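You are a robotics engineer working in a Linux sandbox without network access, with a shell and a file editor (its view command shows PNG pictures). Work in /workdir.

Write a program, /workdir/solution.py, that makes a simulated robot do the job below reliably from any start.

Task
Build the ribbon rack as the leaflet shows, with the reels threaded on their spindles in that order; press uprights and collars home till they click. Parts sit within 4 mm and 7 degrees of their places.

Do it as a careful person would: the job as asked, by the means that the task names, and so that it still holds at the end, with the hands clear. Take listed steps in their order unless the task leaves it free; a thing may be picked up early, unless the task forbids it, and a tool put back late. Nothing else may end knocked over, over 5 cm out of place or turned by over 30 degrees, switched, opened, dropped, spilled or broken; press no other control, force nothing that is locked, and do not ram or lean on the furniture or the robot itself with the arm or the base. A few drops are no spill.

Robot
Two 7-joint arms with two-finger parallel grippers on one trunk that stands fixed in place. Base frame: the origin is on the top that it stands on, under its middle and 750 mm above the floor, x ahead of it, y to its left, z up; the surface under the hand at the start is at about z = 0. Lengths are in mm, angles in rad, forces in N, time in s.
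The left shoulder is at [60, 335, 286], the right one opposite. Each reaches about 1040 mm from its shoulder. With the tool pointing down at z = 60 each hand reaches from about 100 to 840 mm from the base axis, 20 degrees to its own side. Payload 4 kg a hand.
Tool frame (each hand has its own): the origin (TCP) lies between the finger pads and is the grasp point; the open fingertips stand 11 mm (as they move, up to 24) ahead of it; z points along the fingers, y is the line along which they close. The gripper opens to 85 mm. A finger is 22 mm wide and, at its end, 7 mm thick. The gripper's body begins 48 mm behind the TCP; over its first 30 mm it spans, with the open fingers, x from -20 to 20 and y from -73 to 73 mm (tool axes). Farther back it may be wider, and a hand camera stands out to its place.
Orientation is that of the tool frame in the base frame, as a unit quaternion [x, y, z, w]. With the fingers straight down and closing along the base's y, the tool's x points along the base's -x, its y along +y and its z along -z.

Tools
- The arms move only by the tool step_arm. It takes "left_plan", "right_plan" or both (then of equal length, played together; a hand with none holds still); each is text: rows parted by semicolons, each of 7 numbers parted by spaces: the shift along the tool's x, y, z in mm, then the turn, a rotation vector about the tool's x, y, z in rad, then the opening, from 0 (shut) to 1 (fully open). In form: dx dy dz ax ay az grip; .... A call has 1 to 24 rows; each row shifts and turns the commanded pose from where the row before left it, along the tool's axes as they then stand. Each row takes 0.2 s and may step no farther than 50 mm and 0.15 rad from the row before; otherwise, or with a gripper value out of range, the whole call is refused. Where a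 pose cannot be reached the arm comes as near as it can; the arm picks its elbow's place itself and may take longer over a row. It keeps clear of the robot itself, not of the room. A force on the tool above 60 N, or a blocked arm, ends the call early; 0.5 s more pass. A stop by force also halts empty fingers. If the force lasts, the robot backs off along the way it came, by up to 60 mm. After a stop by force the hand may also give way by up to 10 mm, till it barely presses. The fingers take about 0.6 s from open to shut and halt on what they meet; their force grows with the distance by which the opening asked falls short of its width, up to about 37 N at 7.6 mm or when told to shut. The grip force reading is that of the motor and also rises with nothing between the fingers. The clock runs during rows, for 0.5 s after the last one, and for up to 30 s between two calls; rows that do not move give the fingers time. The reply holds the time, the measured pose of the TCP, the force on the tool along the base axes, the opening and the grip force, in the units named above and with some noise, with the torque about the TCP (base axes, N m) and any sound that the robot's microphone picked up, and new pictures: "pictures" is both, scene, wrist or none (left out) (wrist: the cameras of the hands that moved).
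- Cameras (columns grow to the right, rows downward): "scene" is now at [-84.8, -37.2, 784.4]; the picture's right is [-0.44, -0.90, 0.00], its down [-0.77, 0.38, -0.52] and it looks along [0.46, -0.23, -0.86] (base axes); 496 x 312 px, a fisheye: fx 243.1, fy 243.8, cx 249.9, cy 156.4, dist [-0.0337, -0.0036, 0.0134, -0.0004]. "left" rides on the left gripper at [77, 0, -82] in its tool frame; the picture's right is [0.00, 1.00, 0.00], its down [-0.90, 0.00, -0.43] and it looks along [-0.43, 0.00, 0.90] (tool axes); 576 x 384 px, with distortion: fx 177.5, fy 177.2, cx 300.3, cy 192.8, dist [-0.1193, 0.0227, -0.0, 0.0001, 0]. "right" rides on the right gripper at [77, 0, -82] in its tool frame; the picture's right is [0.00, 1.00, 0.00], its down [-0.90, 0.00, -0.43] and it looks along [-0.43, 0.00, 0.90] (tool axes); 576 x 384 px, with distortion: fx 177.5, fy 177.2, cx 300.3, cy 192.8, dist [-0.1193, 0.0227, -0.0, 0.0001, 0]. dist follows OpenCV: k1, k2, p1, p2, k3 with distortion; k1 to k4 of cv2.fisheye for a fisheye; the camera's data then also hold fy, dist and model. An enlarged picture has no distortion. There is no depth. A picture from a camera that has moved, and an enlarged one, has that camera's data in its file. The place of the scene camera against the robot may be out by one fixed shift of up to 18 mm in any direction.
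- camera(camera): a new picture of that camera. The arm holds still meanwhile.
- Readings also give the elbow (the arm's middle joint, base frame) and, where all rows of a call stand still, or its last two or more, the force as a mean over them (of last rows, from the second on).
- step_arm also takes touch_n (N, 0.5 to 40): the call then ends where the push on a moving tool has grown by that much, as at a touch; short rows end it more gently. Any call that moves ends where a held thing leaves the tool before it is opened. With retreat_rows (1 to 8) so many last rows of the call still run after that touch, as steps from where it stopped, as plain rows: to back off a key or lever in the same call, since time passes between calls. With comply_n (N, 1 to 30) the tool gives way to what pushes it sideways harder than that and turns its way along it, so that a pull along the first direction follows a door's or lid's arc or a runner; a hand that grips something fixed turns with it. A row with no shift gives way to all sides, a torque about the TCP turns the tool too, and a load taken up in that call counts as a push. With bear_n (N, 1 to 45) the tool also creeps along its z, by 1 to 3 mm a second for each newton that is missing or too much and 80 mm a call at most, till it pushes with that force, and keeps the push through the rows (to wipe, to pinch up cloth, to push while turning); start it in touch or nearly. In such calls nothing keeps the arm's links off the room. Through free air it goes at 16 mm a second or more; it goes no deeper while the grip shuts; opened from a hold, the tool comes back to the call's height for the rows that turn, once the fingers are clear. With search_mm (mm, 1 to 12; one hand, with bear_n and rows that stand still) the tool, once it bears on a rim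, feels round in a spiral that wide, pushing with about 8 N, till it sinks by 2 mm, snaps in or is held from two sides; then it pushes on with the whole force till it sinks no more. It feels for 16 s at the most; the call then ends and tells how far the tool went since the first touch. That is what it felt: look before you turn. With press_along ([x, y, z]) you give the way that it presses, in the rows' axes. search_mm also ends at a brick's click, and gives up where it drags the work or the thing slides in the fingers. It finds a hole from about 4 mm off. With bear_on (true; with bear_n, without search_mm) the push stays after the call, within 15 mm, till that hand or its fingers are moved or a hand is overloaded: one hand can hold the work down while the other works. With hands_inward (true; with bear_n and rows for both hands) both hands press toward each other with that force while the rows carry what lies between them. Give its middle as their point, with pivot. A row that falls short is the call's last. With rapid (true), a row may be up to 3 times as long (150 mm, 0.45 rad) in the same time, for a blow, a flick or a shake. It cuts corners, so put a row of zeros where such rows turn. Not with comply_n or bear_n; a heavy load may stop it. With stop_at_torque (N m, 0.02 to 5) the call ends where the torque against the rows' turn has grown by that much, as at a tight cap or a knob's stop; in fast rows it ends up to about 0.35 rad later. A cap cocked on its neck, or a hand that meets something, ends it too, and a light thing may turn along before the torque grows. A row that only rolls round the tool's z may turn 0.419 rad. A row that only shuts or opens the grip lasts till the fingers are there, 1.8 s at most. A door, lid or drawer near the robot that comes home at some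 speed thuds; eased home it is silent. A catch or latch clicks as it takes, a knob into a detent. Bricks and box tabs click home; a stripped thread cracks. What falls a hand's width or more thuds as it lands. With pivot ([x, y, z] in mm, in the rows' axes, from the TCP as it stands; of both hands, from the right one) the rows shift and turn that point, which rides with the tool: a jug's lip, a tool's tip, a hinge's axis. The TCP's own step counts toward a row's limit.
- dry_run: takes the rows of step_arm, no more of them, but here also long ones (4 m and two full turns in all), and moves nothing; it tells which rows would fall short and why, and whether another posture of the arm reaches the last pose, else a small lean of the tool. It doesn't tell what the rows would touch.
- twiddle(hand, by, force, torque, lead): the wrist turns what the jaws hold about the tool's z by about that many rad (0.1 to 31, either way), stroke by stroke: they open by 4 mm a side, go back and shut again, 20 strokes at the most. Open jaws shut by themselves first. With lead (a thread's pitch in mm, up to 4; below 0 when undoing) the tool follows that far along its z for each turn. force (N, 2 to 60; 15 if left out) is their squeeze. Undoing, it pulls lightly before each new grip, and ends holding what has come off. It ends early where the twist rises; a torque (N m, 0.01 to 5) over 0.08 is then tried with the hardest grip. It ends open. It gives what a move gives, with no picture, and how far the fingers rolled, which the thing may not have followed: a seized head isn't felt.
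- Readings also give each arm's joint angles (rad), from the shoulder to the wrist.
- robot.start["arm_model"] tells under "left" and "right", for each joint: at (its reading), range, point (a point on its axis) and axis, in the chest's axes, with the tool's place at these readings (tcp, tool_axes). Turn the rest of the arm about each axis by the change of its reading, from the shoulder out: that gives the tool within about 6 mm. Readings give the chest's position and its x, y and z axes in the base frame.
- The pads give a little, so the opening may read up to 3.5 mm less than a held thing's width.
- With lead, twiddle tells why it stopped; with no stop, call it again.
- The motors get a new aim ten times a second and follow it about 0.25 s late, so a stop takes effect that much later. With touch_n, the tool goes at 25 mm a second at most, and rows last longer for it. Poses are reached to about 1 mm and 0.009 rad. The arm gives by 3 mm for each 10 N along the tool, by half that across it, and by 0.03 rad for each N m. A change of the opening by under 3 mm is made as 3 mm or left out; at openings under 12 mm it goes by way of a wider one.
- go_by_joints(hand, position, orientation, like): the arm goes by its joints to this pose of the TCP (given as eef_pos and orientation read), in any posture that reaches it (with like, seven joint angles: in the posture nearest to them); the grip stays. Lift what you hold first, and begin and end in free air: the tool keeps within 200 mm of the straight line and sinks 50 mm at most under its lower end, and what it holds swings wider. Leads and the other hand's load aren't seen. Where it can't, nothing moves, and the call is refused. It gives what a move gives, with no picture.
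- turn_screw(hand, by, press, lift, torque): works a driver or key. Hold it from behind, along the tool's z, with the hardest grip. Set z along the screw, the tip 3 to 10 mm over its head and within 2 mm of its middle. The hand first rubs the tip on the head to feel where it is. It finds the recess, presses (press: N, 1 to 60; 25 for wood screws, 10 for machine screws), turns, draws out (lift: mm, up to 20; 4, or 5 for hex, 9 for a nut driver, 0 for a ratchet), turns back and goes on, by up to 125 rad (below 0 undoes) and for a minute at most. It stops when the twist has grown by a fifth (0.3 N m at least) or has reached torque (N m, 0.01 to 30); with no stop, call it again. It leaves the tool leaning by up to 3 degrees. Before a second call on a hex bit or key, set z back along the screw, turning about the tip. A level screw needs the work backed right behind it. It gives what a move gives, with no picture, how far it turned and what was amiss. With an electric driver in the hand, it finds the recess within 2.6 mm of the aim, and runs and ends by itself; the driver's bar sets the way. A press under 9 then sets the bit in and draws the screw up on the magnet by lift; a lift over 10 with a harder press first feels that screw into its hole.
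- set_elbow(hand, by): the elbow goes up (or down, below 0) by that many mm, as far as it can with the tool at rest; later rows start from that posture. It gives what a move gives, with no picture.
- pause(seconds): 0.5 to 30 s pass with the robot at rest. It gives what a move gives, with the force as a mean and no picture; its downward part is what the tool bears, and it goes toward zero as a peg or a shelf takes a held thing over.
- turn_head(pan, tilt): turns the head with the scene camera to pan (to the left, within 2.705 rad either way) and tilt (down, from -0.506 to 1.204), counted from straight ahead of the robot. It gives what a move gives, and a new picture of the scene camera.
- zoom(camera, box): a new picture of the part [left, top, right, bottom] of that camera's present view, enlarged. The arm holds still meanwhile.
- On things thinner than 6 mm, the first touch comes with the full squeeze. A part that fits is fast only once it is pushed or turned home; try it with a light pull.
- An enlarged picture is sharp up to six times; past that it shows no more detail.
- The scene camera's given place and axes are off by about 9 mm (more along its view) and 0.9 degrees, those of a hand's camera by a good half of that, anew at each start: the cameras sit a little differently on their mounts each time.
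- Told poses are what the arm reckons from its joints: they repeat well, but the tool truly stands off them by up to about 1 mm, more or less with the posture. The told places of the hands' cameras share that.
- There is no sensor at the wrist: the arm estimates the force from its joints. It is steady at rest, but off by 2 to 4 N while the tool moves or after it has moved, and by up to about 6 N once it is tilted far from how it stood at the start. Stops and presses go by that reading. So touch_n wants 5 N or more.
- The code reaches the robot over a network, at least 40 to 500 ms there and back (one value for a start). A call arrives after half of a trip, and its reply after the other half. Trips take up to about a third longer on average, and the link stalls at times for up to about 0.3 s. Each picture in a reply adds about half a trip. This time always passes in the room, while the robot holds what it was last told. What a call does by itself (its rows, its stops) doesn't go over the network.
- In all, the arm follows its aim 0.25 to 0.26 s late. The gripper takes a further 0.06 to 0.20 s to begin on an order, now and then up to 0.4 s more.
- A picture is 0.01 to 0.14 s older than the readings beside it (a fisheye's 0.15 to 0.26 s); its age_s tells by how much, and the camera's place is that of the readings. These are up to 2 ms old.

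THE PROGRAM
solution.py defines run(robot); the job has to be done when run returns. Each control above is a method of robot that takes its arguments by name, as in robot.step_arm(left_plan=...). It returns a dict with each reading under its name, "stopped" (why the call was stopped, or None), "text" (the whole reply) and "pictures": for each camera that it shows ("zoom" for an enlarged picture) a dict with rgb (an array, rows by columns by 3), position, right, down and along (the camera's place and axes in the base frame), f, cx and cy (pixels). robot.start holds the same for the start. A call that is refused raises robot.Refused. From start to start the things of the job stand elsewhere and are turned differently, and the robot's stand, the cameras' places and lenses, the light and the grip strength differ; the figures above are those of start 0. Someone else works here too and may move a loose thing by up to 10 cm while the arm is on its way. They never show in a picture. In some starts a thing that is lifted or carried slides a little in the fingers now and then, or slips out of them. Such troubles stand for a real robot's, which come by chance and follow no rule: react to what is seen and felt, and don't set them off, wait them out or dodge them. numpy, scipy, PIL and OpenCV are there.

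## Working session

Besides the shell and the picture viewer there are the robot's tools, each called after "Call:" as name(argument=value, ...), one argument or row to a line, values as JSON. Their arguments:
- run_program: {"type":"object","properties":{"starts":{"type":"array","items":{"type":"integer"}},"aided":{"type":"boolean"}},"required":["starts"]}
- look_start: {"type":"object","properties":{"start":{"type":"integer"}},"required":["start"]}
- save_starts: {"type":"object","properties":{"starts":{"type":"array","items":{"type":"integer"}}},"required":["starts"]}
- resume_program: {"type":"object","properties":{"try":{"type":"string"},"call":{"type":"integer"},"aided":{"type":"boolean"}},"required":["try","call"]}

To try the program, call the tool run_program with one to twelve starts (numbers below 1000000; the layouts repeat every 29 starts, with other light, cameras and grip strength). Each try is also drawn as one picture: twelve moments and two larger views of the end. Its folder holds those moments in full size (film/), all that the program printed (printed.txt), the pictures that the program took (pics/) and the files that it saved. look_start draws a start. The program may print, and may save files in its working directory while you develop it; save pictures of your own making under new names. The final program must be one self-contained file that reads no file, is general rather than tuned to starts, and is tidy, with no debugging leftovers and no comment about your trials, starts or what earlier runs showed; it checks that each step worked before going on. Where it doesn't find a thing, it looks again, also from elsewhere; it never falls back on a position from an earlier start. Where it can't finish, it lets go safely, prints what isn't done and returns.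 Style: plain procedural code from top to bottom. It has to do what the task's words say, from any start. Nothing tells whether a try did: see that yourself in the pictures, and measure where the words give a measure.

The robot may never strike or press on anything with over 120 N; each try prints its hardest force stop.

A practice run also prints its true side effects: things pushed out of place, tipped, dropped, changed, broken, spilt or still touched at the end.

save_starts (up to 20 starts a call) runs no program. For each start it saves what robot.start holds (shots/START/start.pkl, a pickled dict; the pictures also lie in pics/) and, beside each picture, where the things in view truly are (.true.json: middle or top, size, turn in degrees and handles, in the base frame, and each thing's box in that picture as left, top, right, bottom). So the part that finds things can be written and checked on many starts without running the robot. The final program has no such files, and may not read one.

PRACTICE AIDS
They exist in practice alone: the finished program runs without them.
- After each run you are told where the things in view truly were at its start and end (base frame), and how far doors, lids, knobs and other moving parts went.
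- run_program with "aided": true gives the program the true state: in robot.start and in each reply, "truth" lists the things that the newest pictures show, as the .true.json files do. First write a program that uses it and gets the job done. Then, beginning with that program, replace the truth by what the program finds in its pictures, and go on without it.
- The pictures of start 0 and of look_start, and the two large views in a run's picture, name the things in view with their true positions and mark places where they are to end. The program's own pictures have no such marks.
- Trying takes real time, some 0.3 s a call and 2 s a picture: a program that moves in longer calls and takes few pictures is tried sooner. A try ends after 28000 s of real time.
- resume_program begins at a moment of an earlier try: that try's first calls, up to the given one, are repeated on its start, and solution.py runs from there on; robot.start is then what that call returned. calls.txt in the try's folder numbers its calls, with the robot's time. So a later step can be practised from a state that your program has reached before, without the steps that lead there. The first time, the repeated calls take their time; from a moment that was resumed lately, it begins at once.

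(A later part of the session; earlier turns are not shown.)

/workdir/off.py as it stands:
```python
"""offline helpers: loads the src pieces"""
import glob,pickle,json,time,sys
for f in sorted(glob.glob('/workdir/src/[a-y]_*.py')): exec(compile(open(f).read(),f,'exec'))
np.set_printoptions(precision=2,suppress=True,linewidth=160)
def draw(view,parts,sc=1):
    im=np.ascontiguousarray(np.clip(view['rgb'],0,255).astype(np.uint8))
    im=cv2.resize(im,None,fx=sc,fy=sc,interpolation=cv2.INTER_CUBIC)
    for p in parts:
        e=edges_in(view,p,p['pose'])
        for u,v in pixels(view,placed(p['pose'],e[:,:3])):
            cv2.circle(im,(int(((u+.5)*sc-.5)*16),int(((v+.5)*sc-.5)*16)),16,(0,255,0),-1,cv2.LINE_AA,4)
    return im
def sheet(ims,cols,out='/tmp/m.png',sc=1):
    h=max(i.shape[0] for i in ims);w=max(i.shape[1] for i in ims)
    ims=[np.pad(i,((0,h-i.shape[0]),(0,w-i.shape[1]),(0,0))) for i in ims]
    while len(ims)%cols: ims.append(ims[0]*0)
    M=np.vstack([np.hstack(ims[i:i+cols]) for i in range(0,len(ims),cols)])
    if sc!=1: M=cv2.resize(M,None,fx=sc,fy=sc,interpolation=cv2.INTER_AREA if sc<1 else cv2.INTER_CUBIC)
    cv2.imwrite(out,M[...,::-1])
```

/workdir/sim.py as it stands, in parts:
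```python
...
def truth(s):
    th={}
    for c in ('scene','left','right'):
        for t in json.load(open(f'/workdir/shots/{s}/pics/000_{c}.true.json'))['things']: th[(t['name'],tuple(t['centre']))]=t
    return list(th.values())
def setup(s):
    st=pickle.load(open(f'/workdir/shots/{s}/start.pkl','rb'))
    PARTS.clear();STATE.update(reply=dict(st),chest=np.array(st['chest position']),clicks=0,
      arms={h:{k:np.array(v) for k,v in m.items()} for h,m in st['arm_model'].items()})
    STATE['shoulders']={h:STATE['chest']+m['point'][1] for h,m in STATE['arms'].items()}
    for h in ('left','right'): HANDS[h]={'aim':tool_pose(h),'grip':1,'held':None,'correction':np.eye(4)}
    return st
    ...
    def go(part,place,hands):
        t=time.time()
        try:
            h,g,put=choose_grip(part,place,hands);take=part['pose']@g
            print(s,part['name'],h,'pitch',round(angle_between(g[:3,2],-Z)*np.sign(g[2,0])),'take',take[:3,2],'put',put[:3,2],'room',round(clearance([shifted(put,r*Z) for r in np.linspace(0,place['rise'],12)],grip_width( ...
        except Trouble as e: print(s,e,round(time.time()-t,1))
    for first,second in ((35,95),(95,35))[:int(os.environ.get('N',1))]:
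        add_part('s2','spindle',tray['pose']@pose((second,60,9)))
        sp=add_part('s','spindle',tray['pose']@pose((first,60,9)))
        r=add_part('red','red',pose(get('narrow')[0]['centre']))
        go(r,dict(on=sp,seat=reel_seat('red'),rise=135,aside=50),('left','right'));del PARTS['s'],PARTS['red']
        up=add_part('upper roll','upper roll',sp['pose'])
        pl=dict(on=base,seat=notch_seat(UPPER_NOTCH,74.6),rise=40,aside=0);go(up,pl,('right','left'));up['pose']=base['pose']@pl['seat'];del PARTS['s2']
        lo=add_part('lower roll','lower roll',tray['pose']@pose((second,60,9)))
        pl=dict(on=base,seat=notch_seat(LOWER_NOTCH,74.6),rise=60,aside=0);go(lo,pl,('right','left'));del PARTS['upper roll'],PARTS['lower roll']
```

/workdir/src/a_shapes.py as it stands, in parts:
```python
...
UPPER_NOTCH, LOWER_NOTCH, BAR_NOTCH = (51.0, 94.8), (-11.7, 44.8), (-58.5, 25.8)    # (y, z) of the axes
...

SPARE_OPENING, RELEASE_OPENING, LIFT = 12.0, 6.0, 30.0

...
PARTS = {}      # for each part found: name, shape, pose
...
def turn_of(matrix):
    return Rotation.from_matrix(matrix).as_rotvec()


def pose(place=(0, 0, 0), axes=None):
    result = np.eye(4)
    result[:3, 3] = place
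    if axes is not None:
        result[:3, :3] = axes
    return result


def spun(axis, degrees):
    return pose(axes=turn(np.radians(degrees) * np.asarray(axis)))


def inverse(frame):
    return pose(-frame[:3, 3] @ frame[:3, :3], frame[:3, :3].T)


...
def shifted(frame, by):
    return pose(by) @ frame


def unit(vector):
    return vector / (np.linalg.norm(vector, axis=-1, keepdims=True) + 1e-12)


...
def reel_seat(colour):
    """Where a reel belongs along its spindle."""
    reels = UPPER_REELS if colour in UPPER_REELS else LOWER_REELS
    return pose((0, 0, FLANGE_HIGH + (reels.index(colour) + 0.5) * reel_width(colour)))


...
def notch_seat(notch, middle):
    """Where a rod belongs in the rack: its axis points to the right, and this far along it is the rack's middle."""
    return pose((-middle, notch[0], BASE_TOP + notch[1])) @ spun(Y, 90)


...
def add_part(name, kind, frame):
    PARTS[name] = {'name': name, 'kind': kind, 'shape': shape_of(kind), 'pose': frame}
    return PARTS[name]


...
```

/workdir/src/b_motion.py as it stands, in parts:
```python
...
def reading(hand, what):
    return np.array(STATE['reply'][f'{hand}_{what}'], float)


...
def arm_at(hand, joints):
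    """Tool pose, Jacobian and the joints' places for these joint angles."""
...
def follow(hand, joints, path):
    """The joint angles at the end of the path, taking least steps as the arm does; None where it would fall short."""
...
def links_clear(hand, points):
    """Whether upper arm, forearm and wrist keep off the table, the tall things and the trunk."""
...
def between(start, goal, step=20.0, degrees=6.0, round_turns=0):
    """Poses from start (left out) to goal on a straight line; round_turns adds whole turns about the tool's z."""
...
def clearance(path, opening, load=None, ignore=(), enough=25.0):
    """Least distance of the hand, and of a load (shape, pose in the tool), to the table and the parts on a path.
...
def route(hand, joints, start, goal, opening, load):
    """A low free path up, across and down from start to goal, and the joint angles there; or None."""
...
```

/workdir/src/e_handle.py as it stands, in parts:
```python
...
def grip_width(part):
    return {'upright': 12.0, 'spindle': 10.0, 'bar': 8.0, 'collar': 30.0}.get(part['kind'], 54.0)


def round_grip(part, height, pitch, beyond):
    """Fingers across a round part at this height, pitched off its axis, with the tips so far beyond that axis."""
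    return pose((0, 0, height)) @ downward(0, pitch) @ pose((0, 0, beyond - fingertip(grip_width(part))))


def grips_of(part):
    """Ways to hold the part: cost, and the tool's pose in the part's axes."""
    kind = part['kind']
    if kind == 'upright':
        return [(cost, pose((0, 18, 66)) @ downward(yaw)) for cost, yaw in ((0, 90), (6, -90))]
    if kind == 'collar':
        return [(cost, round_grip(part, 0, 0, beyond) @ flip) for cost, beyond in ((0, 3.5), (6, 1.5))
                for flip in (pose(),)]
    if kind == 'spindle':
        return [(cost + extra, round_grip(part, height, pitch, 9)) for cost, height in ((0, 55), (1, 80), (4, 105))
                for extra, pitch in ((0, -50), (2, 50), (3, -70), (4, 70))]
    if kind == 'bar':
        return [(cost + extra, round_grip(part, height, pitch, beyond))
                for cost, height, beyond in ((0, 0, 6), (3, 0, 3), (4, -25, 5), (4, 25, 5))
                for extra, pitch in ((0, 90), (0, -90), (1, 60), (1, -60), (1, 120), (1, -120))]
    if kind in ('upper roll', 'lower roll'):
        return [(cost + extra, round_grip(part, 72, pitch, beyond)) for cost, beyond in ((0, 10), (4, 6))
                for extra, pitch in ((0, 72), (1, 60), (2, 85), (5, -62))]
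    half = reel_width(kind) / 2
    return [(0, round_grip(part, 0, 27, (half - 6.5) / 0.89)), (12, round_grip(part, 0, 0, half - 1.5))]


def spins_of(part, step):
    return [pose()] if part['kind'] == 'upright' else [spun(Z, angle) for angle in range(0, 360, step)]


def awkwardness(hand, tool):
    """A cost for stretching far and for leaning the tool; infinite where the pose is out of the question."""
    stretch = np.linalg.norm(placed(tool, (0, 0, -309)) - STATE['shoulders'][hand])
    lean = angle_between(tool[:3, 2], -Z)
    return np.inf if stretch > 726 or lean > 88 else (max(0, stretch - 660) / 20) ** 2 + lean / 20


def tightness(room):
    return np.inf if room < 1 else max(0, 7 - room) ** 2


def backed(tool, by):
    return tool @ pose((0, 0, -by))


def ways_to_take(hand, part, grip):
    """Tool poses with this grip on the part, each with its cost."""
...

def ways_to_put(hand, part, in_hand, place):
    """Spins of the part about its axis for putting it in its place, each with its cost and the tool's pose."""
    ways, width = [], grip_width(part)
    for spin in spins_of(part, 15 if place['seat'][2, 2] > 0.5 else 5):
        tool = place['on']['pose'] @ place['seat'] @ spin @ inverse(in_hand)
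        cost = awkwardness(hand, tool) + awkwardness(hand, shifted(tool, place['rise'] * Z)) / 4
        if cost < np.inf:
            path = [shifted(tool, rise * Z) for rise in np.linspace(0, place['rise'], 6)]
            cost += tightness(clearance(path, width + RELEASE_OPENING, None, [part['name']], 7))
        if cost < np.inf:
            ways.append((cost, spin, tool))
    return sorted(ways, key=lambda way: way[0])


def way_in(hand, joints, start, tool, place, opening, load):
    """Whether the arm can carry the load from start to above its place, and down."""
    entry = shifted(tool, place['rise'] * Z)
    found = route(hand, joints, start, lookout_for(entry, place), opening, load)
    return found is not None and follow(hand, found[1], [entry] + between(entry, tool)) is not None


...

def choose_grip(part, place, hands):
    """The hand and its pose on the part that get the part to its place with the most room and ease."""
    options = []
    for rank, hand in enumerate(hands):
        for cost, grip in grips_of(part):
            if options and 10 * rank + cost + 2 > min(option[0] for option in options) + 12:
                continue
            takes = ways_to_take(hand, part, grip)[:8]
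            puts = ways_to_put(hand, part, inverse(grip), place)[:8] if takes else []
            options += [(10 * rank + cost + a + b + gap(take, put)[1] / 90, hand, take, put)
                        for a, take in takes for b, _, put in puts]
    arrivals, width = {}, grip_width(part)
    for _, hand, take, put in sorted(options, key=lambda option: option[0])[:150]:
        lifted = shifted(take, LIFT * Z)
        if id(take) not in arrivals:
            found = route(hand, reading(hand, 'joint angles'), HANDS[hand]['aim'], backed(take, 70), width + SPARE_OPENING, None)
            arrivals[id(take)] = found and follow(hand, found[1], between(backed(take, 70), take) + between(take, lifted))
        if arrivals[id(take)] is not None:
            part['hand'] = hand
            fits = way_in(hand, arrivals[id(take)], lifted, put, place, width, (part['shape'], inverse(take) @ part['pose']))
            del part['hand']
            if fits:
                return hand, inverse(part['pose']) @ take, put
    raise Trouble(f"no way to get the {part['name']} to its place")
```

```bash
cd /workdir && python3 - <<'E'
s=open('src/e_handle.py').read()
s=s.replace('''        return [(cost + extra, round_grip(part, 72, pitch, beyond)) for cost, beyond in ((0, 10), (4, 6))
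                for extra, pitch in ((0, 72), (1, 60), (2, 85), (5, -62))]''','''        return [(cost + extra, round_grip(part, height, pitch, beyond)) for cost, beyond in ((0, 10), (3, 7))
                for extra, height, pitch in ((0, 72, 72), (1, 73, 60), (2, 72, 85), (3, 82, 52), (5, 96, 45))]''')
s=s.replace('''        return [(cost, round_grip(part, 0, 0, beyond) @ flip) for cost, beyond in ((0, 3.5), (6, 1.5))
                for flip in (pose(),)]''','''        return [(0, round_grip(part, 0, 0, 3.5))]''')
i=s.index('def ways_to_put'); j=s.index('def choose_grip')
s=s[:i]+'''def way_in(tool, place, step=3.0):
    """The tool's path from the entry above a place down to this pose, at which the part sits in it."""
    stops = [shifted(tool, place['on']['pose'][:3, :3] @ offset) for offset in place['way']] + [tool]
    return stops[:1] + [frame for a, b in zip(stops, stops[1:]) for frame in between(a, b, step)]


def way_out(tool, place):
    return [backed(tool, d) for d in range(10, 70, 10)] if place['seat'][2, 2] < 0.5 else way_in(tool, place, 12)[-2::-1]


def ways_to_put(hand, part, in_hand, place):
    """Tool poses that put the part in its place, with any spin about its axis, each with its cost."""
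    ways, width = [], grip_width(part)
    for spin in spins_of(part, 15 if place['seat'][2, 2] > 0.5 else 5):
        tool = place['on']['pose'] @ place['seat'] @ spin @ inverse(in_hand)
        cost = awkwardness(hand, tool) + awkwardness(hand, shifted(tool, place['way'][0][2] * Z)) / 4
        if cost < np.inf:
            room = clearance([tool] + way_out(tool, place)[::2], width + RELEASE_OPENING, None, [part['name']], 7)
            cost += tightness(room if room < 1 else clearance(way_in(tool, place, 12), width, None, [part['name']], room))
        if cost < np.inf:
            ways.append((cost, tool))
    return sorted(ways, key=lambda way: way[0])


def lookout_for(tool, place):
    """Beside the entry, so that the held part does not hide its place from the camera."""
    return shifted(way_in(tool, place, 1e3)[0], -place['aside'] * unit(tool[:3, 0] * (1, 1, 0)))


def can_carry(hand, joints, start, tool, place, opening, load):
    found = route(hand, joints, start, lookout_for(tool, place), opening, load)
    return found is not None and follow(hand, found[1], way_in(tool, place, 30)) is not None


'''+s[j:]
s=s.replace("for a, take in takes for b, _, put in puts]","for a, take in takes for b, put in puts]")
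s=s.replace("fits = way_in(hand,","fits = can_carry(hand,")
s=s.replace('''            if options and 10 * rank + cost + 2 > min(option[0] for option in options) + 12:
                continue
''','''            if options and 10 * rank + cost > min(option[0] for option in options) + 3:
                continue
''')
open('src/e_handle.py','w').write(s)
s=open('sim.py').read()
s=s.replace("[shifted(put,r*Z) for r in np.linspace(0,place['rise'],12)],grip_width(part)+6","way_in(put,place),grip_width(part)")
s=s.replace("rise=135","way=[(0,0,135)]").replace("rise=40","way=[(0,0,40)]").replace("rise=60","way=[(0,-14,55),(0,0,6)]")
s=s.replace("        r=add_part('red','red',pose(get('narrow')[0]['centre']))\n        go(r,dict(on=sp,seat=reel_seat('red'),way=[(0,0,135)],aside=50),('left','right'));del PARTS['s'],PARTS['red']","        del PARTS['s']")
s=s.replace("go(up,pl,('right','left'));","")
s=s.replace("go(lo,pl,('right','left'));del PARTS['upper roll'],PARTS['lower roll']","""go(lo,pl,('right','left'));lo['pose']=base['pose']@pl['seat']
        bar=add_part('bar','bar',tray['pose']@pose((0,-110,24))@spun(Y,90))
        go(bar,dict(on=base,seat=notch_seat(BAR_NOTCH,0),way=[(0,-10,40),(0,0,6)],aside=0),('right','left'))""")
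open('sim.py','w').write(s)
E
sed -i 's/SPARE_OPENING, RELEASE_OPENING, LIFT = 12.0, 6.0, 30.0/SPARE_OPENING, RELEASE_OPENING, LIFT = 12.0, 5.0, 30.0/' src/a_shapes.py
export OMP_NUM_THREADS=1 OPENBLAS_NUM_THREADS=1; (python3 sim.py 0 1 2 3 4 5 6 7 8 9 > /tmp/a.txt &  python3 sim.py 10 11 12 13 14 15 16 17 18 19 > /tmp/b.txt; wait); cat /tmp/a.txt /tmp/b.txt
```

```text
0 lower roll left pitch 60 take [-0.43 -0.75 -0.5 ] put [-0.48 -0.62 -0.61] room 7.2 stretch 589 6.9
0 bar right pitch -90 take [ 0.  0. -1.] put [-0.41 -0.1  -0.91] room 6.6 stretch 683 3.9
1 lower roll left pitch 60 take [-0.61 -0.61 -0.5 ] put [-0.63 -0.41 -0.66] room 6.0 stretch 683 4.6
1 bar right pitch 90 take [ 0. -0. -1.] put [-0.49  0.08 -0.87] room 6.5 stretch 686 2.8
2 no way to get the lower roll to its place 6.0
2 bar right pitch 90 take [ 0. -0. -1.] put [-0.5   0.03 -0.87] room 6.5 stretch 697 2.4
3 lower roll right pitch 72 take [-0.08  0.95 -0.31] put [ 0.27 -0.63 -0.73] room 7.0 stretch 656 1.7
3 bar right pitch -60 take [ 0.04 -0.5  -0.87] put [ 0.46 -0.65 -0.61] room 7.1 stretch 662 1.9
4 lower roll left pitch 52 take [-0.56 -0.56 -0.62] put [-0.6  -0.53 -0.6 ] room 2.5 stretch 687 5.1
4 bar right pitch 120 take [ 0.    0.5  -0.87] put [-0.47  0.58 -0.66] room 6.6 stretch 666 2.5
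5 no way to get the lower roll to its place 4.5
5 bar right pitch -120 take [ 0.    0.5  -0.87] put [-0.47  0.46 -0.75] room 5.4 stretch 696 2.5
6 lower roll right pitch 72 take [-0.25  0.92 -0.31] put [-0.4   0.56 -0.73] room 7.0 stretch 567 1.4
6 bar right pitch 90 take [ 0. -0. -1.] put [-0.1   0.63 -0.77] room 7.7 stretch 488 2.7
7 lower roll left pitch 60 take [-0.43 -0.75 -0.5 ] put [-0.61 -0.43 -0.66] room 6.0 stretch 682 7.0
7 bar right pitch -90 take [ 0.  0. -1.] put [-0.5   0.06 -0.87] room 6.5 stretch 667 2.2
8 lower roll right pitch 72 take [-0.48  0.82 -0.31] put [ 0.42 -0.54 -0.73] room 7.0 stretch 572 1.4
8 bar right pitch -90 take [ 0.  0. -1.] put [ 0.11 -0.56 -0.82] room 7.1 stretch 671 2.3
9 no way to get the lower roll to its place 4.7
9 bar right pitch -90 take [ 0.  0. -1.] put [-0.42 -0.07 -0.91] room 6.6 stretch 703 2.1
10 lower roll left pitch 52 take [ 0.68 -0.39 -0.62] put [-0.55 -0.58 -0.6 ] room 2.5 stretch 690 4.5
10 bar right pitch 120 take [ 0.    0.5  -0.87] put [-0.46  0.53 -0.71] room 6.1 stretch 693 2.9
11 lower roll right pitch 72 take [-0.48  0.82 -0.31] put [-0.12 -0.67 -0.73] room 7.0 stretch 626 1.7
11 bar right pitch 90 take [ 0. -0. -1.] put [-0.35 -0.46 -0.82] room 7.1 stretch 672 2.3
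12 lower roll left pitch 60 take [-0.61 -0.61 -0.5 ] put [-0.59 -0.53 -0.61] room 7.2 stretch 640 5.1
12 bar right pitch -90 take [ 0.  0. -1.] put [-0.5  -0.03 -0.87] room 6.5 stretch 683 2.1
13 no way to get the lower roll to its place 4.6
13 bar right pitch 120 take [ 0.    0.5  -0.87] put [-0.44  0.49 -0.75] room 5.4 stretch 680 2.8
14 lower roll left pitch 60 take [-0.43 -0.75 -0.5 ] put [-0.63 -0.48 -0.61] room 7.2 stretch 672 3.6
14 bar right pitch -120 take [ 0.    0.5  -0.87] put [-0.54  0.52 -0.66] room 6.6 stretch 672 3.0
15 lower roll left pitch 60 take [-0.61 -0.61 -0.5 ] put [-0.55 -0.57 -0.61] room 7.2 stretch 632 4.9
15 bar right pitch -90 take [ 0.  0. -1.] put [-0.42 -0.05 -0.91] room 6.6 stretch 695 3.2
16 lower roll left pitch 52 take [-0.39 -0.68 -0.62] put [-0.5  -0.62 -0.6 ] room 2.5 stretch 643 5.2
16 bar right pitch 120 take [ 0.    0.5  -0.87] put [-0.51  0.49 -0.71] room 6.1 stretch 696 2.6
17 no way to get the lower roll to its place 4.3
17 bar right pitch -120 take [ 0.    0.5  -0.87] put [-0.48  0.52 -0.71] room 6.1 stretch 691 2.5
18 lower roll right pitch 72 take [-0.25  0.92 -0.31] put [ 0.36 -0.58 -0.73] room 7.0 stretch 630 1.6
18 bar right pitch -60 take [-0.   -0.5  -0.87] put [ 0.56 -0.66 -0.5 ] room 6.1 stretch 653 2.2
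19 no way to get the lower roll to its place 5.0
19 bar right pitch -90 take [ 0.  0. -1.] put [-0.42 -0.07 -0.91] room 6.6 stretch 705 2.4
```

```bash
cd /workdir && cat > t3.py <<'E'
import sys;SS=sys.argv[1:];sys.argv=sys.argv[:1]
exec(open('sim.py').read())
def tr(hand,q,path):
    for g in path:
        for _ in range(8):
            tool,J,pts=arm_at(hand,q);e=np.r_[g[:3,3]-tool[:3,3],300*turn_of(g[:3,:3]@tool[:3,:3].T)]
            st=J.T@np.linalg.solve(J@J.T+4*np.eye(6),e);q=q+st*min(1,.2/abs(st).max())
    return q,links_clear(hand,pts),pts[3].round()
for s in map(int,SS):
  setup(s);T=truth(s);get=lambda n:[t for t in T if n in t['name']]
  b=get('base')[0];base=add_part('base','rack',pose((*b['centre'][:2],0))@spun(Z,b['yaw']))
  u=get('upright');R=spun(Z,u[0]['yaw']);c=np.mean([t['centre'] for t in u],0)
  tray=add_part('tray','tray',pose((*c[:2],0))@R@pose((65,-57,0)));add_part('leaflet','leaflet',tray['pose']@pose((290,215,0)))
  up=add_part('upper roll','upper roll',base['pose']@notch_seat(UPPER_NOTCH,74.6))
  lo=add_part('lower roll','lower roll',tray['pose']@pose((95,60,9)))
  pl=dict(on=base,seat=notch_seat(LOWER_NOTCH,74.6),way=[(0,-14,55),(0,0,6)],aside=0)
  for hand in ('left',):
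   for c,g in grips_of(lo)[:5]:
    tk=ways_to_take(hand,lo,g);pu=ways_to_put(hand,lo,inverse(g),pl)
    print(s,hand,c,len(tk),len(pu))
    q0=reading(hand,'joint angles');A=HANDS[hand]['aim']
    for a,t in tk[:3]: print('  take',round(a,1),t[:3,2],*tr(hand,q0,between(A,t)))
    for a,t in pu[:1]: print('  put',round(a,1),t[:3,2],*tr(hand,q0,between(A,t)))
E
python3 t3.py 2 5 19
```

```text
2 left 0 1 3
  take 7.5 [ 0.92  0.25 -0.31] [ 1.17  1.38 -0.51  0.98  1.73  1.67  3.97] False [228. -47. 367.]
  put 8.3 [-0.56 -0.28 -0.78] [ 0.16  1.45 -1.28  0.76  0.62  1.63  3.8 ] True [473. 274. 344.]
2 left 1 4 4
  take 4.9 [ 0.84  0.22 -0.5 ] [ 1.07  1.3  -0.64  1.02  1.66  1.6   4.05] False [259. -22. 402.]
  take 12.3 [-0.61 -0.61 -0.5 ] [ 0.36  1.53 -0.94  0.46 -0.07  1.49  1.79] True [456. 188. 308.]
  take 12.9 [ 0.75  0.43 -0.5 ] [ 1.19  1.47 -0.62  0.49  1.58  1.77  4.23] False [222. -56. 331.]
  put 4.8 [-0.64 -0.47 -0.61] [ 0.05  1.55 -1.34  0.77  0.49  1.59  3.8 ] True [481. 319. 302.]
2 left 2 0 1
  put 19.6 [-0.5  -0.06 -0.86] [ 0.33  1.41 -1.2   0.6   0.72  1.78  3.82] True [455. 206. 360.]
2 left 3 8 0
  take 3.5 [-0.39 -0.68 -0.62] [ 0.22  1.31 -0.9   1.01 -0.06  0.96  1.6 ] True [457. 251. 400.]
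  take 4.5 [ 0.76  0.2  -0.62] [ 1.    1.25 -0.73  1.03  1.6   1.56  4.13] True [280.  -2. 422.]
  take 4.6 [ 0.79 -0.   -0.62] [ 1.32  1.    0.1   1.37  1.16  0.86 -2.12] False [154. -12. 512.]
2 left 5 11 0
  take 3.1 [-0.35 -0.61 -0.71] [ 0.27  1.22 -0.85  1.   -0.    0.99  1.49] True [442. 231. 433.]
  take 3.2 [-0.18 -0.68 -0.71] [ 0.22  1.12 -0.82  1.29 -0.05  0.62  1.32] True [429. 256. 474.]
  take 3.3 [-0.   -0.71 -0.71] [ 0.23  1.02 -0.76  1.51 -0.07  0.29  1.09] True [408. 254. 510.]
5 left 0 1 2
  take 7.5 [ 0.92  0.25 -0.31] [ 1.24  1.34 -0.32  1.    1.56  1.57  3.95] False [199. -55. 384.]
  put 11.8 [-0.52 -0.36 -0.78] [ 0.19  1.4  -1.    0.61  0.34  1.61  3.87] True [468. 261. 364.]
5 left 1 3 4
  take 4.9 [ 0.84  0.22 -0.5 ] [ 1.14  1.25 -0.44  1.05  1.5   1.49  4.03] False [230. -30. 423.]
  take 11.8 [ 0.75  0.43 -0.5 ] [ 1.22  1.43 -0.43  0.54  1.39  1.72  4.21] False [210. -59. 347.]
  take 13.2 [ 0.84 -0.22 -0.5 ] [ 1.85  1.27  1.06  1.7   0.15  0.04 -1.47] False [-44. -61. 403.]
  put 6.7 [-0.57 -0.55 -0.61] [ 0.06  1.48 -1.07  0.67  0.21  1.54  3.87] True [478. 313. 330.]
5 left 2 0 0
5 left 3 4 0
  take 4.5 [ 0.76 -0.2  -0.62] [ 1.73  1.09  0.9   1.65  0.21  0.14 -1.34] False [  9. -42. 476.]
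  take 4.5 [ 0.76  0.2  -0.62] [ 1.07  1.19 -0.53  1.05  1.44  1.45  4.12] True [252.  -9. 446.]
  take 4.6 [ 0.79 -0.   -0.62] [ 1.64  1.1   0.72  1.4   0.47  0.57 -1.72] False [ 40. -46. 474.]
5 left 5 8 0
  take 3.1 [-0.35 -0.61 -0.71] [ 0.34  1.15 -0.61  1.03 -0.29  0.99  1.65] True [422. 209. 463.]
  take 3.6 [ 0.35 -0.61 -0.71] [ 0.61  0.8  -0.36  1.78 -0.33 -0.19  0.64] True [309. 163. 581.]
  take 4.1 [ 0.68 -0.18 -0.71] [ 1.59  0.95  0.72  1.58  0.25  0.28 -1.22] False [ 61. -15. 527.]
19 left 0 1 5
  take 7.5 [ 0.92  0.25 -0.31] [ 1.24  1.34 -0.32  1.    1.56  1.57  3.95] False [199. -55. 384.]
  put 3.0 [-0.55 -0.41 -0.73] [ 0.11  1.33 -0.91  0.86  0.18  1.45  3.8 ] True [466. 294. 389.]
19 left 1 2 5
  take 4.9 [ 0.84  0.22 -0.5 ] [ 1.15  1.24 -0.43  1.05  1.49  1.49  4.03] False [228. -30. 423.]
  take 11.8 [ 0.75  0.43 -0.5 ] [ 1.22  1.43 -0.43  0.54  1.39  1.72  4.21] False [209. -59. 347.]
  put 3.3 [-0.52 -0.6  -0.61] [-0.04  1.36 -0.96  1.04  0.08  1.25  3.85] True [470. 356. 377.]
19 left 2 0 3
  put 7.8 [-0.55 -0.19 -0.82] [ 0.29  1.34 -0.85  0.62  0.3   1.68  3.78] True [454. 220. 385.]
19 left 3 3 0
  take 4.5 [ 0.76  0.2  -0.62] [ 1.08  1.18 -0.51  1.05  1.42  1.44  4.12] True [249.  -9. 447.]
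  take 4.6 [ 0.79 -0.   -0.62] [ 1.58  1.06  0.58  1.4   0.68  0.62 -1.86] False [ 65. -38. 490.]
  take 9.5 [ 0.68  0.39 -0.62] [ 1.16  1.35 -0.5   0.61  1.33  1.67  4.22] True [231. -42. 382.]
19 left 5 9 0
  take 3.2 [-0.18 -0.68 -0.71] [ 0.32  1.02 -0.55  1.32 -0.47  0.66  1.61] True [400. 222. 509.]
  take 3.8 [ 0.5  -0.5  -0.71] [ 1.08  0.76  0.16  1.8  -0.27 -0.18  0.06] True [202.  77. 590.]
  take 4.1 [ 0.68  0.18 -0.71] [ 1.01  1.14 -0.59  1.04  1.36  1.43  4.21] True [267.  11. 465.]
```

```bash
cd /workdir && sed -i 's/for first,second in ((35,95),(95,35))/for first,second in ((35,35),(95,35))/; /bar=add_part/d; /go(bar/d' sim.py && export OMP_NUM_THREADS=1 OPENBLAS_NUM_THREADS=1; (python3 sim.py 0 1 2 3 4 5 6 7 8 9 > /tmp/a.txt &  python3 sim.py 10 11 12 13 14 15 16 17 18 19 > /tmp/b.txt; wait); cat /tmp/a.txt /tmp/b.txt
```

```text
0 lower roll left pitch 72 take [-0.48 -0.82 -0.31] put [-0.53 -0.44 -0.73] room 7.0 stretch 622 5.5
1 lower roll left pitch 60 take [-0.22 -0.84 -0.5 ] put [-0.63 -0.41 -0.66] room 7.4 stretch 684 3.6
2 lower roll left pitch 60 take [-0.22 -0.84 -0.5 ] put [-0.64 -0.47 -0.61] room 7.2 stretch 682 4.2
3 lower roll right pitch 72 take [-0.33  0.89 -0.31] put [ 0.27 -0.63 -0.73] room 7.0 stretch 656 1.5
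4 lower roll left pitch 60 take [-0.43 -0.75 -0.5 ] put [-0.63 -0.41 -0.66] room 7.4 stretch 711 3.3
5 lower roll left pitch 52 take [-0.39 -0.68 -0.62] put [-0.45 -0.66 -0.6 ] room 2.5 stretch 646 5.2
6 lower roll right pitch 72 take [ 0.    0.95 -0.31] put [-0.4   0.56 -0.73] room 7.0 stretch 567 1.2
7 lower roll left pitch 60 take [-0.22 -0.84 -0.5 ] put [-0.61 -0.43 -0.66] room 6.0 stretch 682 7.3
8 lower roll right pitch 72 take [-0.25  0.92 -0.31] put [ 0.42 -0.54 -0.73] room 7.0 stretch 572 1.7
9 lower roll left pitch 60 take [-0.47 -0.73 -0.5 ] put [-0.53 -0.59 -0.61] room 7.2 stretch 680 4.6
10 lower roll left pitch 52 take [-0.39 -0.68 -0.62] put [-0.55 -0.58 -0.6 ] room 2.5 stretch 690 4.5
11 lower roll right pitch 72 take [-0.25  0.92 -0.31] put [-0.12 -0.67 -0.73] room 7.0 stretch 626 1.6
12 lower roll left pitch 72 take [-0.48 -0.82 -0.31] put [-0.59 -0.34 -0.73] room 7.0 stretch 668 3.8
13 lower roll left pitch 52 take [-0.39 -0.68 -0.62] put [-0.5  -0.62 -0.6 ] room 2.5 stretch 666 5.0
14 lower roll left pitch 60 take [-0.22 -0.84 -0.5 ] put [-0.63 -0.48 -0.61] room 7.2 stretch 672 3.4
15 lower roll left pitch 72 take [-0.48 -0.82 -0.31] put [-0.57 -0.38 -0.73] room 7.0 stretch 660 3.7
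16 lower roll left pitch 60 take [-0.43 -0.75 -0.5 ] put [-0.6  -0.51 -0.61] room 7.2 stretch 687 1.8
17 lower roll left pitch 60 take [-0.43 -0.75 -0.5 ] put [-0.57 -0.48 -0.66] room 6.0 stretch 701 4.3
18 lower roll right pitch 72 take [-0.25  0.92 -0.31] put [ 0.36 -0.58 -0.73] room 7.0 stretch 630 1.6
19 lower roll left pitch 60 take [-0.43 -0.75 -0.5 ] put [-0.52 -0.6  -0.61] room 7.2 stretch 639 3.3
```

```bash
cd /workdir && cut -c1-260 runs/009_start0/printed.txt | tail -42; cat runs/009_start0/calls.txt | tail -5 | cut -c1-200
```

```text
right_elbow: [444.0, -337.1, 458.0]
right joints allow a turn about the tool's z of: [6.283, -0.873]
chest position: [0.1, 0.1, 285.7]
chest axes: [[1.0, 0.0, 0.0], [0.0, 1.0, 0.0], [0.0, 0.0, 1.0]]
head pan, tilt: [-0.459, 1.026]
stopped in row 11 (right hand): the force on the tool changed by as much as was asked; the commanded pose now lies on the row's line, as far along as the tool got
['stopped', 'text', 't', 'left_eef_pos', 'left_orientation', 'left_wrist_force', 'left_ft_torque', 'left_gripper_width', 'left_grasp_force', 'left_joint angles', 'left_elbow', 'right_eef_pos', 'right_orientation', 'right_wrist_force', 'right_ft_torque', 'right
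0 0 0 0 0 0 0.2 {} 21.3 [622.4, -108.5, 23.6] [0.0, 1.0, 0.0, 0.004] [0.0, -0.4, 1.3] 17.2 None
0 0 0 0 0 0 0.2;0 0 0 0 0 0 0.2;0 0 0 0  {} 22.7 [622.4, -108.5, 23.6] [0.0, 1.0, 0.0, 0.004] [0.2, -0.4, 1.3] 17.6 None
0 0 2 0 0 0 0.2 {} 23.7 [622.4, -108.5, 23.6] [0.0, 1.0, 0.0, 0.004] [-1.1, -1.0, 4.4] 17.6 None
0 0 2 0 0 0 0.2 {} 24.7 [622.4, -108.5, 23.6] [0.0, 1.0, 0.0, 0.003] [-2.5, -1.8, 7.6] 17.6 None
0 0 -4 0 0 0 0.2 {} 25.6 [622.4, -108.5, 23.6] [0.0, 1.0, 0.0, 0.003] [0.1, -0.5, 1.7] 17.6 None
0 0 -10 0 0 0 0.2 {} 26.6 [622.1, -108.7, 33.7] [0.0, 1.0, 0.0, 0.004] [0.5, -1.9, 1.0] 17.6 None
0 0 10 0 0 0 0.2;0 0 10 0 0 0 0.2;0 0 10 {'touch_n': 6} 28.2 [621.9, -108.7, 23.9] [0.0, 1.0, 0.0, 0.003] [0.6, -1.2, 2.8] 17.2 stopped in row 2 (right hand): the force on the tool changed by as much as was asked; the commanded pose now lies on the row's line,
0 0 0 0 0 0 0.2 {} 29.2 [622.2, -108.6, 23.9] [0.0, 1.0, 0.0, 0.004] [1.0, -0.9, 2.2] 17.2 None
0 0 0 0 0 0 0.2;0 0 0 0 0 0 0.2;0 0 0 0  {'bear_n': 30} 32.0 [622.4, -106.4, 24.1] [-0.001, 1.0, 0.0, 0.002] [-9.8, -4.7, 29.5] 17.6 None
t: 32.0
left_eef_pos: [399.9, 450.2, 330.3]
left_orientation: [-0.256, 0.967, 0.0, -0.002]
left_wrist_force: [1.7, 0.9, -1.2]
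left_mean force: [1.81, 0.9, -1.17]
left_ft_torque: [-0.01, 0.22, 0.21]
left_gripper_width: 85.3
left_grasp_force: 0.0
left_joint angles: [-0.656, 0.148, -0.367, 1.635, 0.054, 1.374, 2.904]
left_elbow: [104.0, 371.0, 702.0]
right_eef_pos: [622.4, -106.4, 24.1]
right_orientation: [-0.001, 1.0, 0.0, 0.002]
right_wrist_force: [-9.8, -4.7, 29.5]
right_mean force: [-8.05, -4.38, 25.93]
right_ft_torque: [-0.02, 0.54, 0.06]
right_gripper_width: 17.6
right_grasp_force: 1.3
right_joint angles: [0.009, 1.162, -0.86, 1.196, 0.869, 1.147, 2.25]
right_elbow: [443.9, -334.0, 457.0]
right joints allow a turn about the tool's z of: [6.283, -0.873]
chest position: [-0.0, 0.1, 285.7]
chest axes: [[1.0, 0.0, 0.0006], [0.0, 1.0, -0.0001], [-0.0006, 0.0001, 1.0]]
head pan, tilt: [-0.459, 1.026]
0 0 0 0 0 0 0.2 {} 33.0 [622.4, -106.4, 24.1] [-0.001, 1.0, 0.0, 0.002] [-9.6, -4.6, 29.7] 17.6 None
0 0 -20 0 0 0 0.2 {} 34.0 [622.6, -108.5, 26.1] [-0.001, 1.0, 0.0, 0.001] [-0.9, -2.3, 1.2] 16.8 None
{'stopped': None, 'text': 'right hand would fall short: row 2 (row 2: joint 4 at its end (1 is at the shoulder); short by 302.0 mm and 0.0 rad; no clear posture reaches the last pose from here)', 'right hand would fall short': 'row 2 (row 2: joint 4 at its end
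23 29.2 s step_arm
24 32.0 s step_arm
25 33.0 s step_arm
26 34.0 s step_arm
27 34.3 s dry_run
```

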